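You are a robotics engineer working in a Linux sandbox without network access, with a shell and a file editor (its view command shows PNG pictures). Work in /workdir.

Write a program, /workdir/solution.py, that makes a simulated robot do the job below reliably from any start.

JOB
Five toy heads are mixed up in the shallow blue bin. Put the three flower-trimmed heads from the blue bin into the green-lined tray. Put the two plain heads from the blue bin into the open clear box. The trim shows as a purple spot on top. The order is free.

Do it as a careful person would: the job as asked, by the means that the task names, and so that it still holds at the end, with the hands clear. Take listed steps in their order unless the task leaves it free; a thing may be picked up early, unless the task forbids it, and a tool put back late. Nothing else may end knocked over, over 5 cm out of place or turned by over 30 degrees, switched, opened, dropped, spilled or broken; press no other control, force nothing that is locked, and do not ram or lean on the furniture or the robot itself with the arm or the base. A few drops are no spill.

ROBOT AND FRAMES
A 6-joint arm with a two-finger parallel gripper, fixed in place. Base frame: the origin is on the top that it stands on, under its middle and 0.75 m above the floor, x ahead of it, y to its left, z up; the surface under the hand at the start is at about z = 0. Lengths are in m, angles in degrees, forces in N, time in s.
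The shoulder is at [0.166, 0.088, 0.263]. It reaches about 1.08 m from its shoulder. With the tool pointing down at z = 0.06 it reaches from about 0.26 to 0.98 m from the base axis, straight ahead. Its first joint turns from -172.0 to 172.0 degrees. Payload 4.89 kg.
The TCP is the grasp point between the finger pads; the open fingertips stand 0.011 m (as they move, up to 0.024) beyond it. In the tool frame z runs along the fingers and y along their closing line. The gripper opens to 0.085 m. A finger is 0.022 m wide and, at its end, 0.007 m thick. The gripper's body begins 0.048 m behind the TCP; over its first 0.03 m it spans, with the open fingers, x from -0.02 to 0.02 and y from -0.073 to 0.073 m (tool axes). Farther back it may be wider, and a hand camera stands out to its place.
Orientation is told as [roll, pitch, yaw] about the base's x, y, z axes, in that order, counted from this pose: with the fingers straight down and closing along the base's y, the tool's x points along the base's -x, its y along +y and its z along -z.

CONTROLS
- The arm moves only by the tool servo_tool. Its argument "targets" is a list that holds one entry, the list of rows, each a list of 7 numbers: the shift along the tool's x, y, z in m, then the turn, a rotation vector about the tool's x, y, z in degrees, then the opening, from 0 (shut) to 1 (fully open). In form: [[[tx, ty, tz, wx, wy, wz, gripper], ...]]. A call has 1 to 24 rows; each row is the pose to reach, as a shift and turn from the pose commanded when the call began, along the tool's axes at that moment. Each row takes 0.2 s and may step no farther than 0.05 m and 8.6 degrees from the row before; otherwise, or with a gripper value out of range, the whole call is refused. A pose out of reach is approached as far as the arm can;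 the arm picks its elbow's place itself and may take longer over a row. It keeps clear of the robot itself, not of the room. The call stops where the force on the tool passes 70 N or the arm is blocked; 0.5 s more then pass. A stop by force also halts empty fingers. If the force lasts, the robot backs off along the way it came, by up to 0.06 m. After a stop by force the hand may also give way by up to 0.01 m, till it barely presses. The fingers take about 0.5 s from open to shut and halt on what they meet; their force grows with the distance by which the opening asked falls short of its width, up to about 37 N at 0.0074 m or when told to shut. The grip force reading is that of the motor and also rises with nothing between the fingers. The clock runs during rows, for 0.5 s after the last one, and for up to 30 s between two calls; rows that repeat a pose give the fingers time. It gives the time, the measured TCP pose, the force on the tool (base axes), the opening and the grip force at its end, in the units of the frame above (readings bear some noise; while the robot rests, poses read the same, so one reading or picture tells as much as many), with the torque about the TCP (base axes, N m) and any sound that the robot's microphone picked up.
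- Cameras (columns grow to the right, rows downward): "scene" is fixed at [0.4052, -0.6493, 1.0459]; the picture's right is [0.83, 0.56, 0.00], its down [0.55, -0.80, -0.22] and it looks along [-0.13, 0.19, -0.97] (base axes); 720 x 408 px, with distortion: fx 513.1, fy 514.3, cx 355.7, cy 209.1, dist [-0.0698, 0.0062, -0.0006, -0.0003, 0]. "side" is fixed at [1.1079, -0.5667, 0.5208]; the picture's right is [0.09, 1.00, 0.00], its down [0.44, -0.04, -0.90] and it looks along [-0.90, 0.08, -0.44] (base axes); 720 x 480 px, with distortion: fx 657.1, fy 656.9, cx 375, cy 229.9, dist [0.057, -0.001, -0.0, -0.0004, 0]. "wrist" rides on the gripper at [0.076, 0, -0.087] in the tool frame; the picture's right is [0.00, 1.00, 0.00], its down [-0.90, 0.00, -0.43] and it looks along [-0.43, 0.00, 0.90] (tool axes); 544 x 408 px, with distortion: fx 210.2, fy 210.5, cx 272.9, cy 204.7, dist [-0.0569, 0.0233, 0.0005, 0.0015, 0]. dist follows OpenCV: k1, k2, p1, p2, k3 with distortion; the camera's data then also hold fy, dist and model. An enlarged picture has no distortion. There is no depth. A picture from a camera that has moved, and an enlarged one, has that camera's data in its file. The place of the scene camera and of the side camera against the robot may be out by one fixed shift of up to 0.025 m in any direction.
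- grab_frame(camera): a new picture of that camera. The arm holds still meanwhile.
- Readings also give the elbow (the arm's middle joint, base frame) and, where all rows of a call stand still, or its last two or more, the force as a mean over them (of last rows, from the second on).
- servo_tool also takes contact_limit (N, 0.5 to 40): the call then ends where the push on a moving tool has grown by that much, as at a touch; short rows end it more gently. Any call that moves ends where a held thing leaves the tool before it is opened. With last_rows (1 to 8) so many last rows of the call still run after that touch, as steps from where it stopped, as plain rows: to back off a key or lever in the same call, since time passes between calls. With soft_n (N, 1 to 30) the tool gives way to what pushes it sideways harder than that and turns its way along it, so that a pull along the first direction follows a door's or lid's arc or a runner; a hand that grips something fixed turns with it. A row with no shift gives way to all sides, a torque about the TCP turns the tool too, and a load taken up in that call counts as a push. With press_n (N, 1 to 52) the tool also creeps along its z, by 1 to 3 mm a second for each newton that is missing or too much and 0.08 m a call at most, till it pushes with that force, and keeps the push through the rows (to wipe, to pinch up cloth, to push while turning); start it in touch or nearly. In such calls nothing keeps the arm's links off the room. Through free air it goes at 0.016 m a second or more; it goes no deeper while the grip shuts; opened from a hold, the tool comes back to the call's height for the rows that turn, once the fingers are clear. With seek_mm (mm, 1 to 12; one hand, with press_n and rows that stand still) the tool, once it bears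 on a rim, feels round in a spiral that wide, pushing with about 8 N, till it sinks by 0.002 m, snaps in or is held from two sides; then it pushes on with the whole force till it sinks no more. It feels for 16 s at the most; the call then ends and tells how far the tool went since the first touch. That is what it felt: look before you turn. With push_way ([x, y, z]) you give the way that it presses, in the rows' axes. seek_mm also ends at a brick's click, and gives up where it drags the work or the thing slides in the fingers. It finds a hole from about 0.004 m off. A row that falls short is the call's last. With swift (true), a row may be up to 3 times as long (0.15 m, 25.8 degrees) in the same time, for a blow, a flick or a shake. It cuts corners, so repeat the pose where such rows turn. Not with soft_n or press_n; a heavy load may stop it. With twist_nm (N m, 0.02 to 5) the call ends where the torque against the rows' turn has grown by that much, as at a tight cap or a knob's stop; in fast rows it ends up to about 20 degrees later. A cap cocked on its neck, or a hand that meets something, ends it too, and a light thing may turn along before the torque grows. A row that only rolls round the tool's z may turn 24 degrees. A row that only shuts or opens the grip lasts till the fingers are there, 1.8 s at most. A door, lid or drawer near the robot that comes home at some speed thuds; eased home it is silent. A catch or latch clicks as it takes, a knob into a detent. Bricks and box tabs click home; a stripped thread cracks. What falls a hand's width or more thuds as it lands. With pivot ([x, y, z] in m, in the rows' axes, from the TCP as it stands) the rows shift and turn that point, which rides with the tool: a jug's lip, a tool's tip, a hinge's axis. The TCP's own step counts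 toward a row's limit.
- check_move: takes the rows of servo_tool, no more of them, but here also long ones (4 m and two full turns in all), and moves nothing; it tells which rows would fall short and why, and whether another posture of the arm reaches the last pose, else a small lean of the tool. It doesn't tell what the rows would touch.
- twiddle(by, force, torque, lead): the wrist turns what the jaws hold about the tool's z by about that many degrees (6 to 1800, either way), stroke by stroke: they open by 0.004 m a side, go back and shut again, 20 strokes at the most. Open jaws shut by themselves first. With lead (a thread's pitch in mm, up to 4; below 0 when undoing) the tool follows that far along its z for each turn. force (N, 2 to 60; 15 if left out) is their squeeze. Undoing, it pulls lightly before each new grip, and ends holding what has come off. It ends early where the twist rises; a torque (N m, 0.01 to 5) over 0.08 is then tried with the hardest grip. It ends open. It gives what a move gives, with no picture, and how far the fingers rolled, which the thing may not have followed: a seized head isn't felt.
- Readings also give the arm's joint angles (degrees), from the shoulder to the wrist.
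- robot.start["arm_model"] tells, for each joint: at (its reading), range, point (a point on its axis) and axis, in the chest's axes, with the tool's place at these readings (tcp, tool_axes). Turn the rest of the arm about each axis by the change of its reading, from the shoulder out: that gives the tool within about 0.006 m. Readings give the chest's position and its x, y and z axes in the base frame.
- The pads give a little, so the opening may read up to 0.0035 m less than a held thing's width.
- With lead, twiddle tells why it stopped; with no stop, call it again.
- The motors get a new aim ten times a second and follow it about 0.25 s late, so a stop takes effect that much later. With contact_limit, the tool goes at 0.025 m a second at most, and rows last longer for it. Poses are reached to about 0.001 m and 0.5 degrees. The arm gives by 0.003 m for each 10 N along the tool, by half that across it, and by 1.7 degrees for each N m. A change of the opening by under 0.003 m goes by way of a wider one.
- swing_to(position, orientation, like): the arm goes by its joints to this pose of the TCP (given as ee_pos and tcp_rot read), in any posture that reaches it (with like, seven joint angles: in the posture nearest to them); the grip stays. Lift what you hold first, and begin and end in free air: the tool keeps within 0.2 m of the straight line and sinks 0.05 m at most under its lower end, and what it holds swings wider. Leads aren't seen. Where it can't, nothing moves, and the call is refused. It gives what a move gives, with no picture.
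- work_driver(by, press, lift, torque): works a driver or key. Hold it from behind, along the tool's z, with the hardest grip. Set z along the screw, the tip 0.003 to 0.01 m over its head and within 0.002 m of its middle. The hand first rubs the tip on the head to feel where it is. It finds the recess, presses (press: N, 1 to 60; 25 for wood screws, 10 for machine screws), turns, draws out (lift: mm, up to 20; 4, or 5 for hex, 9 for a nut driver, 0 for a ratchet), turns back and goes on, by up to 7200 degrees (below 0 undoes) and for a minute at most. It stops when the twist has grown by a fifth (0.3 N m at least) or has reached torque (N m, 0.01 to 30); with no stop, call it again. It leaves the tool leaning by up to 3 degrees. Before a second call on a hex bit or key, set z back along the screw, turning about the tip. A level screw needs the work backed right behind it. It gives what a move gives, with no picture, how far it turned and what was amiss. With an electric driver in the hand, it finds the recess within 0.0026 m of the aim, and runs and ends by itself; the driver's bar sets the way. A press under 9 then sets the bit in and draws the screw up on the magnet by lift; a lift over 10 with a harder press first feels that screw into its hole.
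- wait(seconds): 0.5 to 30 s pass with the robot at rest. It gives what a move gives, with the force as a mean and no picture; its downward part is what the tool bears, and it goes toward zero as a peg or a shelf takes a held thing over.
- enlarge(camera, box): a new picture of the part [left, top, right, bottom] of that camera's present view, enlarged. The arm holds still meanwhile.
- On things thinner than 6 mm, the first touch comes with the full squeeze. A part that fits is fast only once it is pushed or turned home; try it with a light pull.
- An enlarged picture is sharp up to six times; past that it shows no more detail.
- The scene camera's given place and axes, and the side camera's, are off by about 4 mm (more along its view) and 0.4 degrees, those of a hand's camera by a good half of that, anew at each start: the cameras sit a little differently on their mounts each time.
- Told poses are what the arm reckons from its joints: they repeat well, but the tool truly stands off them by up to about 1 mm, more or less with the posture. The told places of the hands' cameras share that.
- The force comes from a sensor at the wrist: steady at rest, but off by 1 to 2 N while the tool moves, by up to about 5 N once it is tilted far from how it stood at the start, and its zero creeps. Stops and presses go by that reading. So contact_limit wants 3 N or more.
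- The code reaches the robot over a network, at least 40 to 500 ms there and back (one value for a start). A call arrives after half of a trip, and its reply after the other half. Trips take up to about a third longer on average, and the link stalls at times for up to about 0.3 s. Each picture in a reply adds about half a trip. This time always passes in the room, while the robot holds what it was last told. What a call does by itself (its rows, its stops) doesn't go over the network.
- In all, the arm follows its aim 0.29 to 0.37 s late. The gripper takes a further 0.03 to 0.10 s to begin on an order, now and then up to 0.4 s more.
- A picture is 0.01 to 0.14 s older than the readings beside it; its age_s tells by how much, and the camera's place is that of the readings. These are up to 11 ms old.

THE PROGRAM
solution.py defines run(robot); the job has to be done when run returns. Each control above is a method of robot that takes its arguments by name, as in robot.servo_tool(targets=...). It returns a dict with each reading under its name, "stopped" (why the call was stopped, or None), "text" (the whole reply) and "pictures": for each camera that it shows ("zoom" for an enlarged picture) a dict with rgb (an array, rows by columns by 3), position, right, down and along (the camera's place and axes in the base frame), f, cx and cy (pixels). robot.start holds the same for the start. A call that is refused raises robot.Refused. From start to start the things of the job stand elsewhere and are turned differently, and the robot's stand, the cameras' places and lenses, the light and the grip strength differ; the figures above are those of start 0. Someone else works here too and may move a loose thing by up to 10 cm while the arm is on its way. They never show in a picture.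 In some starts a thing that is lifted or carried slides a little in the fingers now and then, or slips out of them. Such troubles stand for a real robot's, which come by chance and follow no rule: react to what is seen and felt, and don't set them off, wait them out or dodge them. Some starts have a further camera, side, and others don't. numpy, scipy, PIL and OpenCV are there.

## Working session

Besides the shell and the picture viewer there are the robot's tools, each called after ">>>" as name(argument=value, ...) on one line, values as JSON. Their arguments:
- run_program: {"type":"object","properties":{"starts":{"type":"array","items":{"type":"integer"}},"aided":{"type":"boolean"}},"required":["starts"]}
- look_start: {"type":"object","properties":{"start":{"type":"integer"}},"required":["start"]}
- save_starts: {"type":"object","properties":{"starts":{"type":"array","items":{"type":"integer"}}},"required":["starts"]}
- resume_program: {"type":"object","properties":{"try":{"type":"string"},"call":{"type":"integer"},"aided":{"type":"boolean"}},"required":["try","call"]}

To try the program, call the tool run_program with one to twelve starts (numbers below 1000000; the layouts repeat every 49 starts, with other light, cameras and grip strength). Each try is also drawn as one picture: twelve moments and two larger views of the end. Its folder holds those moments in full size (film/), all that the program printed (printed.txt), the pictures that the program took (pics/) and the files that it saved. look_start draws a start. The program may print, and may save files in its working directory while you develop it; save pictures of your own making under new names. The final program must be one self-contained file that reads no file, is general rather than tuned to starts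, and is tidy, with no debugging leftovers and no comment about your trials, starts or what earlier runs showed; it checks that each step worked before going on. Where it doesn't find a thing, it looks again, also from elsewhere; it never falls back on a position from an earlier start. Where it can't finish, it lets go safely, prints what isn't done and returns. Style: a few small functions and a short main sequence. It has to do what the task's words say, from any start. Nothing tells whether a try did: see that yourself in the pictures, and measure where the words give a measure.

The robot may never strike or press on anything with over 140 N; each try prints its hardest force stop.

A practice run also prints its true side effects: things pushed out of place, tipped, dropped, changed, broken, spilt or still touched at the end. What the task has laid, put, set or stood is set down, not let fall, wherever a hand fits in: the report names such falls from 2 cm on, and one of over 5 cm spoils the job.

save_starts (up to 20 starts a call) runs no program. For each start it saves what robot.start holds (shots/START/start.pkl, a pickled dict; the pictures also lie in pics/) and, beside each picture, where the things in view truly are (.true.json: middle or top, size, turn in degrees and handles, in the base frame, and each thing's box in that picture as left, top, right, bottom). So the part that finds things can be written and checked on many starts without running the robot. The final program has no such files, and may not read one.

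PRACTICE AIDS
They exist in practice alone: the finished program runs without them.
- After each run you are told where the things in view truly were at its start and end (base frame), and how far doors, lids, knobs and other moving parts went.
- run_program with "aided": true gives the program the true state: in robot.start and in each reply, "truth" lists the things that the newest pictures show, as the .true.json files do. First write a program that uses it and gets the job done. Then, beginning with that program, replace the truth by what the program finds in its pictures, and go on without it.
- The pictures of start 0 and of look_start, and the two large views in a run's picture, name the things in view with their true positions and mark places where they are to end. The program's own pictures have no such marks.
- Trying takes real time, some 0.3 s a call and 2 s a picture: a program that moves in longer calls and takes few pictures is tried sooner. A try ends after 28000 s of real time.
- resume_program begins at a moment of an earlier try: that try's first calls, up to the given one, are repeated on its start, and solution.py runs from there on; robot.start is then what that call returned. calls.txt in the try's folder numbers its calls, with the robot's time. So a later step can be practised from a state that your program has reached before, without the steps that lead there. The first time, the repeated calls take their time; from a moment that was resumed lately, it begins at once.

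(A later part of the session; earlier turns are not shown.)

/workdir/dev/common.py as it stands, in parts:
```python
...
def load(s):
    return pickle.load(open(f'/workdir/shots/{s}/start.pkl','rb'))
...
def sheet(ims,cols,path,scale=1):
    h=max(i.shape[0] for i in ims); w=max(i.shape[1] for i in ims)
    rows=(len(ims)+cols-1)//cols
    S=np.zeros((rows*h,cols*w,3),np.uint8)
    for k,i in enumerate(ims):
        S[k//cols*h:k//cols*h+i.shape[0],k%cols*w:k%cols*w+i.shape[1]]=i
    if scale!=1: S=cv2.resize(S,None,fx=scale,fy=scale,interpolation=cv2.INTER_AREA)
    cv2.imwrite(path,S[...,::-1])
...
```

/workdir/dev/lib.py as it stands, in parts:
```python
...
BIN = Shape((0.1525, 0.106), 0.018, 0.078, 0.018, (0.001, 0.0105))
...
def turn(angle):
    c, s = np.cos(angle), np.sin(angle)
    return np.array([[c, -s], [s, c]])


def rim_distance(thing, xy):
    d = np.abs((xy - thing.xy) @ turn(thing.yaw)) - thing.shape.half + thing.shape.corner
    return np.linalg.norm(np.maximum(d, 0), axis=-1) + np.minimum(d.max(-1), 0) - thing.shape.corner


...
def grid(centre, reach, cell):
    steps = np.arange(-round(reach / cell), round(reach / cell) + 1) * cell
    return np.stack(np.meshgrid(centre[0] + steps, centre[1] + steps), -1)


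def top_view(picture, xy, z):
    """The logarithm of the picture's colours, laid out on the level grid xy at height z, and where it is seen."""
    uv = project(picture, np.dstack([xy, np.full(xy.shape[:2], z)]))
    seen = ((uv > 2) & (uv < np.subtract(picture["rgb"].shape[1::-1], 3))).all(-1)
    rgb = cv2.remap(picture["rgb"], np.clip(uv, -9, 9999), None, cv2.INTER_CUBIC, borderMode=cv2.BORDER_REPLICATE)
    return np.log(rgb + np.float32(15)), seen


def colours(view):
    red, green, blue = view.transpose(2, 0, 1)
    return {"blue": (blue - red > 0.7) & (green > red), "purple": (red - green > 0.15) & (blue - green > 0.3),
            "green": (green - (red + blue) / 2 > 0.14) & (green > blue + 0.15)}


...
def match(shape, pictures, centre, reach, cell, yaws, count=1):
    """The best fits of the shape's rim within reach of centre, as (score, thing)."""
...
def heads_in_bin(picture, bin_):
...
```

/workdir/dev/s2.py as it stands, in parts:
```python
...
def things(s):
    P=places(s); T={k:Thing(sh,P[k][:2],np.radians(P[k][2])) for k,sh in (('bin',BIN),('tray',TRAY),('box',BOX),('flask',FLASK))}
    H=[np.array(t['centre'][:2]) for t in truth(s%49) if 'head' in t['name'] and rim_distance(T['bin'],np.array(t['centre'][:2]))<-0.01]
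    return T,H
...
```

```bash
cd /workdir/dev; cat common.py; echo -----; cat s2.py; echo -----; cat v2.py; echo ----; cat p7.py; ls ../runs
```

```text
import pickle, json, glob, numpy as np, cv2, os
def load(s):
    return pickle.load(open(f'/workdir/shots/{s}/start.pkl','rb'))
def truth(s):
    T=[]
    for f in sorted(glob.glob(f'/workdir/shots/{s}/pics/*.true.json')):
        for t in json.load(open(f))['things']:
            if not any(u['name']==t['name'] and u['centre']==t['centre'] for u in T): T.append(t)
    return T
def sheet(ims,cols,path,scale=1):
    h=max(i.shape[0] for i in ims); w=max(i.shape[1] for i in ims)
    rows=(len(ims)+cols-1)//cols
    S=np.zeros((rows*h,cols*w,3),np.uint8)
    for k,i in enumerate(ims):
        S[k//cols*h:k//cols*h+i.shape[0],k%cols*w:k%cols*w+i.shape[1]]=i
    if scale!=1: S=cv2.resize(S,None,fx=scale,fy=scale,interpolation=cv2.INTER_AREA)
    cv2.imwrite(path,S[...,::-1])
def places(s):
    T=truth(s%49); g=lambda n:[t for t in T if t['name']==n][0]
    t=g('green-lined tray'); a=np.radians(t['yaw']+14); M=np.array([[np.cos(a),-np.sin(a)],[np.sin(a),np.cos(a)]]); c=np.array(t['centre'][:2])
    b=g('sample box')
    return dict(tray=np.r_[c,t['yaw']+90],bin=np.r_[c+M@[0.172,0.380],t['yaw']+38+90],flask=np.r_[c+M@[0.049,0.185],0],box=np.r_[b['centre'][:2],b['yaw']])
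-----
import time,sys
from arm import *
from common import *
import kin
def things(s):
    P=places(s); T={k:Thing(sh,P[k][:2],np.radians(P[k][2])) for k,sh in (('bin',BIN),('tray',TRAY),('box',BOX),('flask',FLASK))}
    H=[np.array(t['centre'][:2]) for t in truth(s%49) if 'head' in t['name'] and rim_distance(T['bin'],np.array(t['centre'][:2]))<-0.01]
    return T,H
if __name__=='__main__':
  R=attitudes([0.3,1.0],[10],[5]); p=np.array([[0.8,-0.2,0.1]]*2); q=posture(p,R); print(np.degrees(q[:,[0,5]]),links(q)[1],np.abs(links(q)[2]-R).max(),kin.ik(p,R)['roll'],kin.ik(p,R)['el'],links(q)[0][0])
  for s,shift in((0,0),(4,0),(1,0),(1,0.03),(1,0.045),(45,0),(45,0.045)):
    T,H=things(s); b=T['bin']; n=turn(b.yaw)@[0,1]; d=n*shift; b=b._replace(xy=b.xy+d); H=[h+d for h in H]
    print(s,shift,len(H))
    for i,h in enumerate(H):
      for sides in((0,),(-8,0,8)):
        t=time.time(); R=attitudes(np.radians(np.arange(0,360,10)),sides=sides); p=pinch_poses(h,R)
        ob=[T['flask'],b]+[Thing(HEAD,g,0) for j,g in enumerate(H) if j!=i]
        room=approach_room(p,R,0.04,ob); cost=np.degrees(lean_of(R))/10+np.maximum(0.015-room,0)*500+np.abs(R[:,:2,1]@n)*1.0; k=cost.argmin(); q=posture(p[k],R[k])
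        print('  ',h.round(3),sides,'room %.3f max %.3f lean %.0f across %.2f span %.4f'%(room[k],room.max(),np.degrees(lean_of(R[k])),abs(R[k,:2,1]@n),np.hypot(q[1],q[2])),np.degrees(q[3:]).round(),'%.2fs'%(time.time()-t))
-----
import pickle,sys
from common import *
run=sys.argv[1]; L=pickle.load(open(f'/workdir/runs/{run}/log.pkl','rb'))
ims=[]
for tag,pic,T in L:
    if tag=='survey' : continue
    im=pic['rgb'].copy(); cv2.putText(im,tag,(5,25),0,0.8,(255,0,0),2); ims.append(im)
    print(tag,[(t['name'][:5],t['centre'],t['tilt']) for t in T[:7] if 'head' in t['name']][:5]) if tag[:3] in('box','hov') else 0
sheet(ims,5,'d.png',0.65)
----
import time,sys,pickle
from lib import *
from common import *
from s2 import things
ims=[]
for s in(50,57,61,53,73,94):
    L=pickle.load(open(f'/workdir/runs/009_start{s}/log.pkl','rb')); T,H=things(s); b=T['box']
    xy=grid((0,0),0.1,0.001)[40:-40]@turn(b.yaw).T+b.xy
    v,_=top_view([l[1] for l in L if l[0]=='box_end'][0],xy,HEAD_MIDDLE)
    u,_=top_view([l[1] for l in L if l[0]=='box'][0],xy,HEAD_MIDDLE)
    d=v-u; d-=np.median(d,(0,1))
    g=lambda a:np.dstack([a.clip(0,255)]*3)
    w=v[...,1]-v[...,2]
    ims.append(np.hstack([(np.exp(v)-15).clip(0,255),g(np.linalg.norm(d,axis=-1)*400),g((w-np.median(w))*1000+60),g((v[...,0]-v[...,1])*800+100)]).astype(np.uint8))
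sheet(ims,1,'d.png',2)
004_start0
004_start2
005_start1
005_start12
005_start18
005_start21
005_start22
005_start24
005_start3
005_start4
005_start5
005_start6
005_start8
005_start9
006_start1
007_start33
008_start33
008_start4
009_start50
009_start53
009_start57
009_start61
009_start73
009_start94
```

View /workdir/start0/pics/000_scene.png

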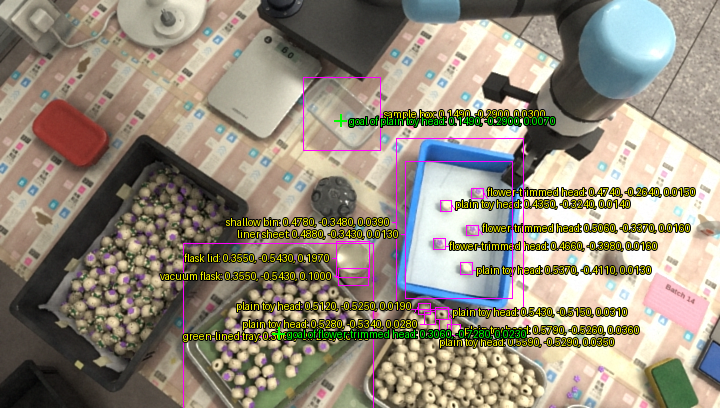

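```bash
cd /workdir/dev; for f in p1.py p2.py p3.py p4.py p5.py p6.py; do echo "--- $f"; cat $f; done; python3 v2.py 009_start50 >/dev/null; ls ../runs/009_start50 ../runs/009_start50/film | head -40
```

```text
--- p1.py
import time,sys,pickle
from lib import *
from common import *
from s2 import things
def yaws(shape,step): return np.radians(np.arange(0,180 if shape.half[0]>shape.half[1] else 1,step))
for s in (50,53,57,61,73,94):
    L=pickle.load(open(f'/workdir/runs/009_start{s}/log.pkl','rb')); T,H=things(s)
    P=[p for t,p,_ in L if t=='survey']; print(s,len(P))
    for name,step in(('tray',3),('box',4),('flask',1)):
        t=time.time(); sh=T[name].shape
        F=match(sh,P,T['bin'].xy,0.5,0.002,yaws(sh,step),4)
        print('  ',name,[(round(float(a),2),round(float(np.linalg.norm(b.xy-T[name].xy)),3)) for a,b in F],'%.1fs'%(time.time()-t))
--- p2.py
import time,sys,pickle
from lib import *
from common import *
from s2 import things
np.set_printoptions(linewidth=200,precision=2,suppress=True)
ins=np.arange(-4,13)*0.001
for name,tag in(('bin','binL'),('bin','binR'),('tray','tray'),('box','box'),('flask','survey')):
  print(name,ins*1000)
  for s in (50,53,57,61,73,94):
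    L=pickle.load(open(f'/workdir/runs/009_start{s}/log.pkl','rb')); T,H=things(s); t=T[name]
    P=[p for g,p,_ in L if g==tag]; P=P if name=='flask' else P[:1]
    sc,f=match(t.shape,P,t.xy,0.008,0.001,t.yaw+np.radians(np.arange(-2,2.1,0.5)))[0]
    xy=grid(f.xy,np.hypot(*t.shape.half)+0.01,0.001); F=edge_field(P,xy,t.shape.top); d=-rim_distance(f,xy); n=2*np.arctan2(*np.gradient(d)); a=F[...,0]*np.cos(n)+F[...,1]*np.sin(n)
    print('  %.2f'%sc,((f.xy-t.xy)*1000).round(),np.degrees(f.yaw-t.yaw).round(1),np.array([a[np.abs(d-i)<0.0005].mean() for i in ins]))
--- p3.py
import time,sys,pickle
from lib import *
from common import *
from s2 import things
ims=[]
for d in sorted(glob.glob('/workdir/runs/009*'))+sorted(glob.glob('/workdir/runs/005*'))[:12]:
    s=int(d.split('start')[1]); L=pickle.load(open(d+'/log.pkl','rb')); T,H=things(s); b=T['bin']
    pic=[l[1] for l in L if l[0] in('binL','bin')][0]
    xy=grid((0,0),0.125,0.001)[55:-45]@turn(b.yaw).T+b.xy
    v,seen=top_view(pic,xy,HEAD_MIDDLE); w=cv2.GaussianBlur(v[...,0]-v[...,2],(0,0),1); w=w-np.median(w[seen])
    ims.append(np.hstack([(np.exp(v)-15).clip(0,255),np.dstack([(w*600+80).clip(0,255)]*3)]).astype(np.uint8))
sheet(ims,3,'d.png',1.2)
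--- p4.py
import time,sys,pickle
from lib import *
from common import *
from s2 import things
from scipy.optimize import least_squares
np.set_printoptions(linewidth=200,precision=1,suppress=True)
def frame(p): return np.array([p['right'],p['down'],p['along']]).T
def corrected(p,x):
    F=frame(p); G=F@Rot.from_rotvec(x[3:]).as_matrix()
    return dict(p,position=p['position']+F@x[:3],right=G[:,0],down=G[:,1],along=G[:,2])
def moved(p,x,xy):
    d=(np.c_[xy,np.full(len(xy),HEAD_MIDDLE)]-p['position'])@frame(p); c=corrected(p,x); d=d@frame(c).T
    return (c['position']+d*((HEAD_MIDDLE-c['position'][2])/d[:,2:]))[:,:2]
for d in sorted(glob.glob('/workdir/runs/009*')):
    s=int(d.split('start')[1]); L=pickle.load(open(d+'/log.pkl','rb')); T,H=things(s); b=T['bin']; H=np.array(H); print(s)
    V=[]
    sv=sorted([l for l in L if l[0]=='survey'],key=lambda l:np.linalg.norm(project(l[1],np.r_[b.xy,0])-[272,204]))[:1]
    for tag,pic,TT in [l for l in L if l[0] in('binL','binR')]+sv:
        F=heads_in_bin(pic,b); E=np.array([min(F,key=lambda f:np.linalg.norm(f.xy-h)).xy for h in H]); V.append((pic,E))
        print('  ',tag,len(F),[int(f.trimmed) for f in F],'%.2f'%min(f.score for f in F),((E-H)*1000).ravel())
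    sig=np.r_[[0.003]*3,[0.004]*3]
    fit=least_squares(lambda x:np.r_[np.concatenate([(moved(p,x,E)-H).ravel() for p,E in V])/0.0005,x/sig],np.zeros(6),x_scale=sig); print('   truth fit',fit.x[:3]*1000,np.degrees(fit.x[3:])*10,'rms',np.sqrt(np.mean(fit.fun[:-6]**2))*0.5)
    for W in (V[:2],V):
        def res(x):
            M=np.array([moved(p,x,E) for p,E in W]); return np.r_[(M-M.mean(0)).ravel()/0.0005,x/sig]
        f=least_squares(res,np.zeros(6),x_scale=sig); print('   self fit',f.x[:3]*1000,np.degrees(f.x[3:])*10,'err',[(np.abs(moved(p,f.x,E)-H).max()*1000).round(1).item() for p,E in V])
--- p5.py
import time,sys,pickle
from lib import *
from common import *
from s2 import things
ims=[]
for s in(50,57,61,53):
    L=pickle.load(open(f'/workdir/runs/009_start{s}/log.pkl','rb')); T,H=things(s); b=T['bin']
    for tag in('binL','binR'):
        pic=[l[1] for l in L if l[0]==tag][0]
        for h in H:
            v,_=top_view(pic,grid(h,0.021,0.00025),HEAD_MIDDLE); im=(np.exp(v)-15).clip(0,255).astype(np.uint8).copy()
            cv2.circle(im,(84,84),42,(255,0,0),1); ims.append(im)
sheet(ims,10,'d.png')
--- p6.py
import time,sys,pickle
from lib import *
from common import *
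from s2 import things
np.set_printoptions(linewidth=200,precision=1,suppress=True)
D=[]
for s in(50,57,61,53,73,94):
    L=pickle.load(open(f'/workdir/runs/009_start{s}/log.pkl','rb')); T,H=things(s); b=T['bin']
    D.append((b,H,[[l[1] for l in L if l[0]==tag][0] for tag in('binL','binR')]))
def centre(pic,h,k,lo,hi):
    xy=grid(h,0.022,CELL); v,_=top_view(pic,xy,HEAD_MIDDLE); purple=cv2.dilate(np.uint8(colours(v)['purple']),np.ones((3,3)))>0
    w=cv2.GaussianBlur(v[...,0]-v[...,2]-k*v[...,1],(0,0),0.6); c=h
    for _ in range(4):
        away=np.linalg.norm(xy-c,axis=-1); bg=np.median(w[(away>0.015)&(away<0.019)]); fg=np.median(w[(away<0.01)&~purple])
        m=np.where(purple,1,np.clip(((w-bg)/(fg-bg)-lo)/(hi-lo),0,1)); near=away<0.0145
        c=np.average(xy[near],0,m[near])
    return c,fg-bg
for k in(0.3,0.35,0.4,0.5):
  for lo,hi in((0.2,0.4),(0.3,0.5)):
    E=np.array([[[ (centre(p,h,k,lo,hi)[0]-h)@turn(b.yaw) for h in H] for p in P] for b,H,P in D])*1000
    M=E.mean(1); dif=E[:,0]-E[:,1]
    print(k,lo,'bias',M.mean((0,1)),'sd',M.std((0,1)),'max',np.abs(M).max().round(1),'L-R scatter',(dif-dif.mean(1,keepdims=True)).std().round(2),M.mean(1).ravel())
../runs/009_start50:
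calls.txt
film
film.png
log.pkl
pics
printed.txt
solution.py

../runs/009_start50/film:
00_0s.png
01_19s.png
02_40s.png
03_61s.png
04_80s.png
05_100s.png
06_128s.png
07_156s.png
08_184s.png
09_220s.png
10_264s.png
11_302s.png
```

View /workdir/dev/d.png

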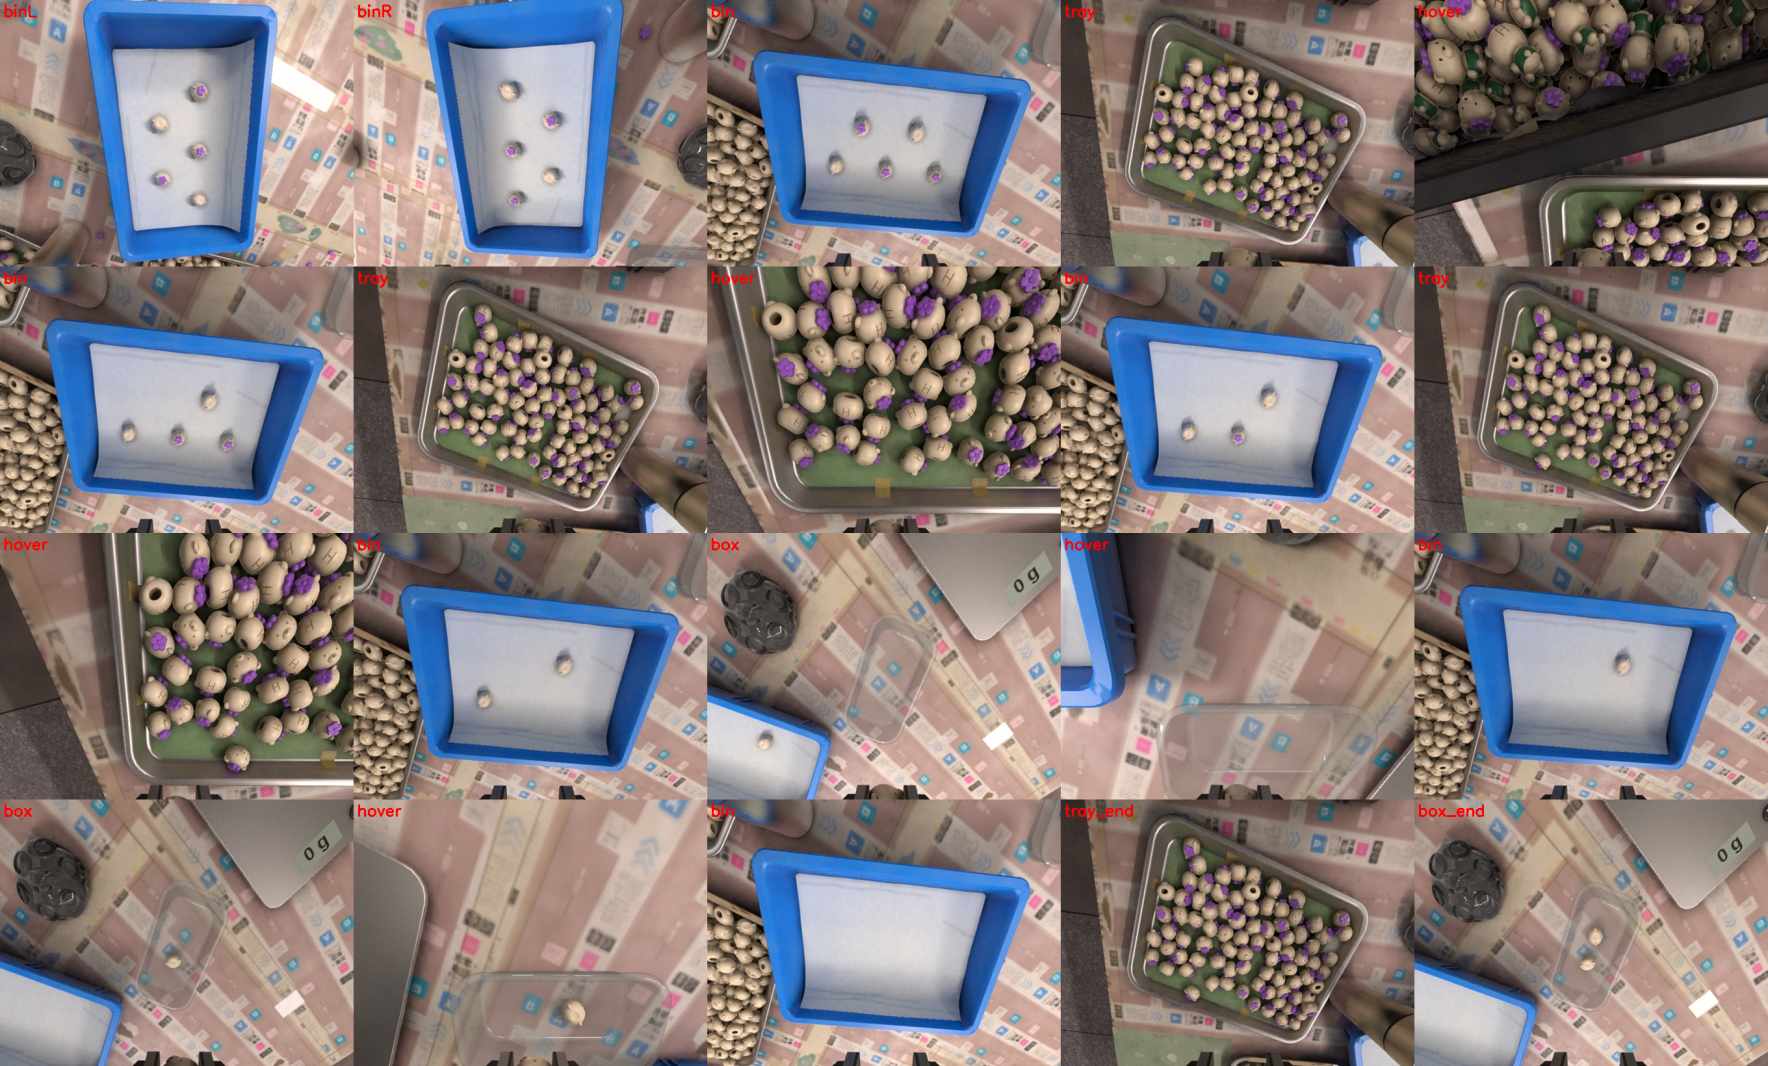

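```bash
cd /workdir/dev; cat > p8.py <<'E'
import time,sys,pickle
from lib import *
from common import *
from s2 import things
np.set_printoptions(linewidth=200,precision=1,suppress=True)
ims=[]
for s in (50,53,57,61,73,94):
    L=pickle.load(open(f'/workdir/runs/009_start{s}/log.pkl','rb')); T,H=things(s); b=T['bin']; H=np.array(H)
    P=[[l[1] for l in L if l[0]==tag][0] for tag in('binL','binR')]
    F=[match(BIN,[p],b.xy,0.012,0.001,b.yaw+np.radians(np.arange(-2,2.1,0.5)))[0] for p in P]
    E=[np.array([min(heads_in_bin(p,b),key=lambda f:np.linalg.norm(f.xy-h)).xy for h in H]) for p in P]
    print(s,'rim diff',(F[0][1].xy-F[1][1].xy)*1000,'head diff',np.median(E[0]-E[1],0)*1000,'rim mean err',((F[0][1].xy+F[1][1].xy)/2-b.xy)*1000,'head mean err',((E[0]+E[1])/2-H).mean(0)*1000)
    t=T['tray']; pic=[l[1] for l in L if l[0]=='tray'][0]
    xy=grid((0,0),0.17,0.001)[40:-40]@turn(t.yaw).T+t.xy
    v,_=top_view(pic,xy,0.008); g=v[...,1]-(v[...,0]+v[...,2])/2
    c=colours(v); gr=lambda a:np.dstack([a.clip(0,255)]*3)
    print('   ',{k:round(float(m[rim_distance(t,xy)<0].mean()),3) for k,m in c.items()})
    ims.append(np.hstack([(np.exp(v)-15).clip(0,255),gr(g*600),gr(c['green']*255.),gr((v[...,1]-v[...,0])*600+128)]).astype(np.uint8))
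sheet(ims,1,'d.png',1)
E
python3 p8.py
```

```text
50 rim diff [2. 1.] head diff [1.9 1. ] rim mean err [-1.   0.5] head mean err [-0.   0.3]
    {'blue': 0.0, 'purple': 0.061, 'green': 0.165}
53 rim diff [-2. -4.] head diff [-3.4 -4.4] rim mean err [0. 1.] head mean err [0.1 1.1]
    {'blue': 0.0, 'purple': 0.064, 'green': 0.22}
57 rim diff [-2. -2.] head diff [-1.3 -1.5] rim mean err [0. 0.] head mean err [0.8 0.1]
    {'blue': 0.0, 'purple': 0.069, 'green': 0.173}
61 rim diff [-1.  1.] head diff [-0.5  1.3] rim mean err [-0.5  1.5] head mean err [0.5 1.1]
    {'blue': 0.0, 'purple': 0.063, 'green': 0.2}
73 rim diff [-1. -2.] head diff [ 0.1 -2.8] rim mean err [ 2.5 -4. ] head mean err [1.  0.6]
    {'blue': 0.0, 'purple': 0.064, 'green': 0.186}
94 rim diff [-3. -5.] head diff [-3.4 -2.3] rim mean err [0.5 2.5] head mean err [1.4 1.1]
    {'blue': 0.0, 'purple': 0.062, 'green': 0.21}
```

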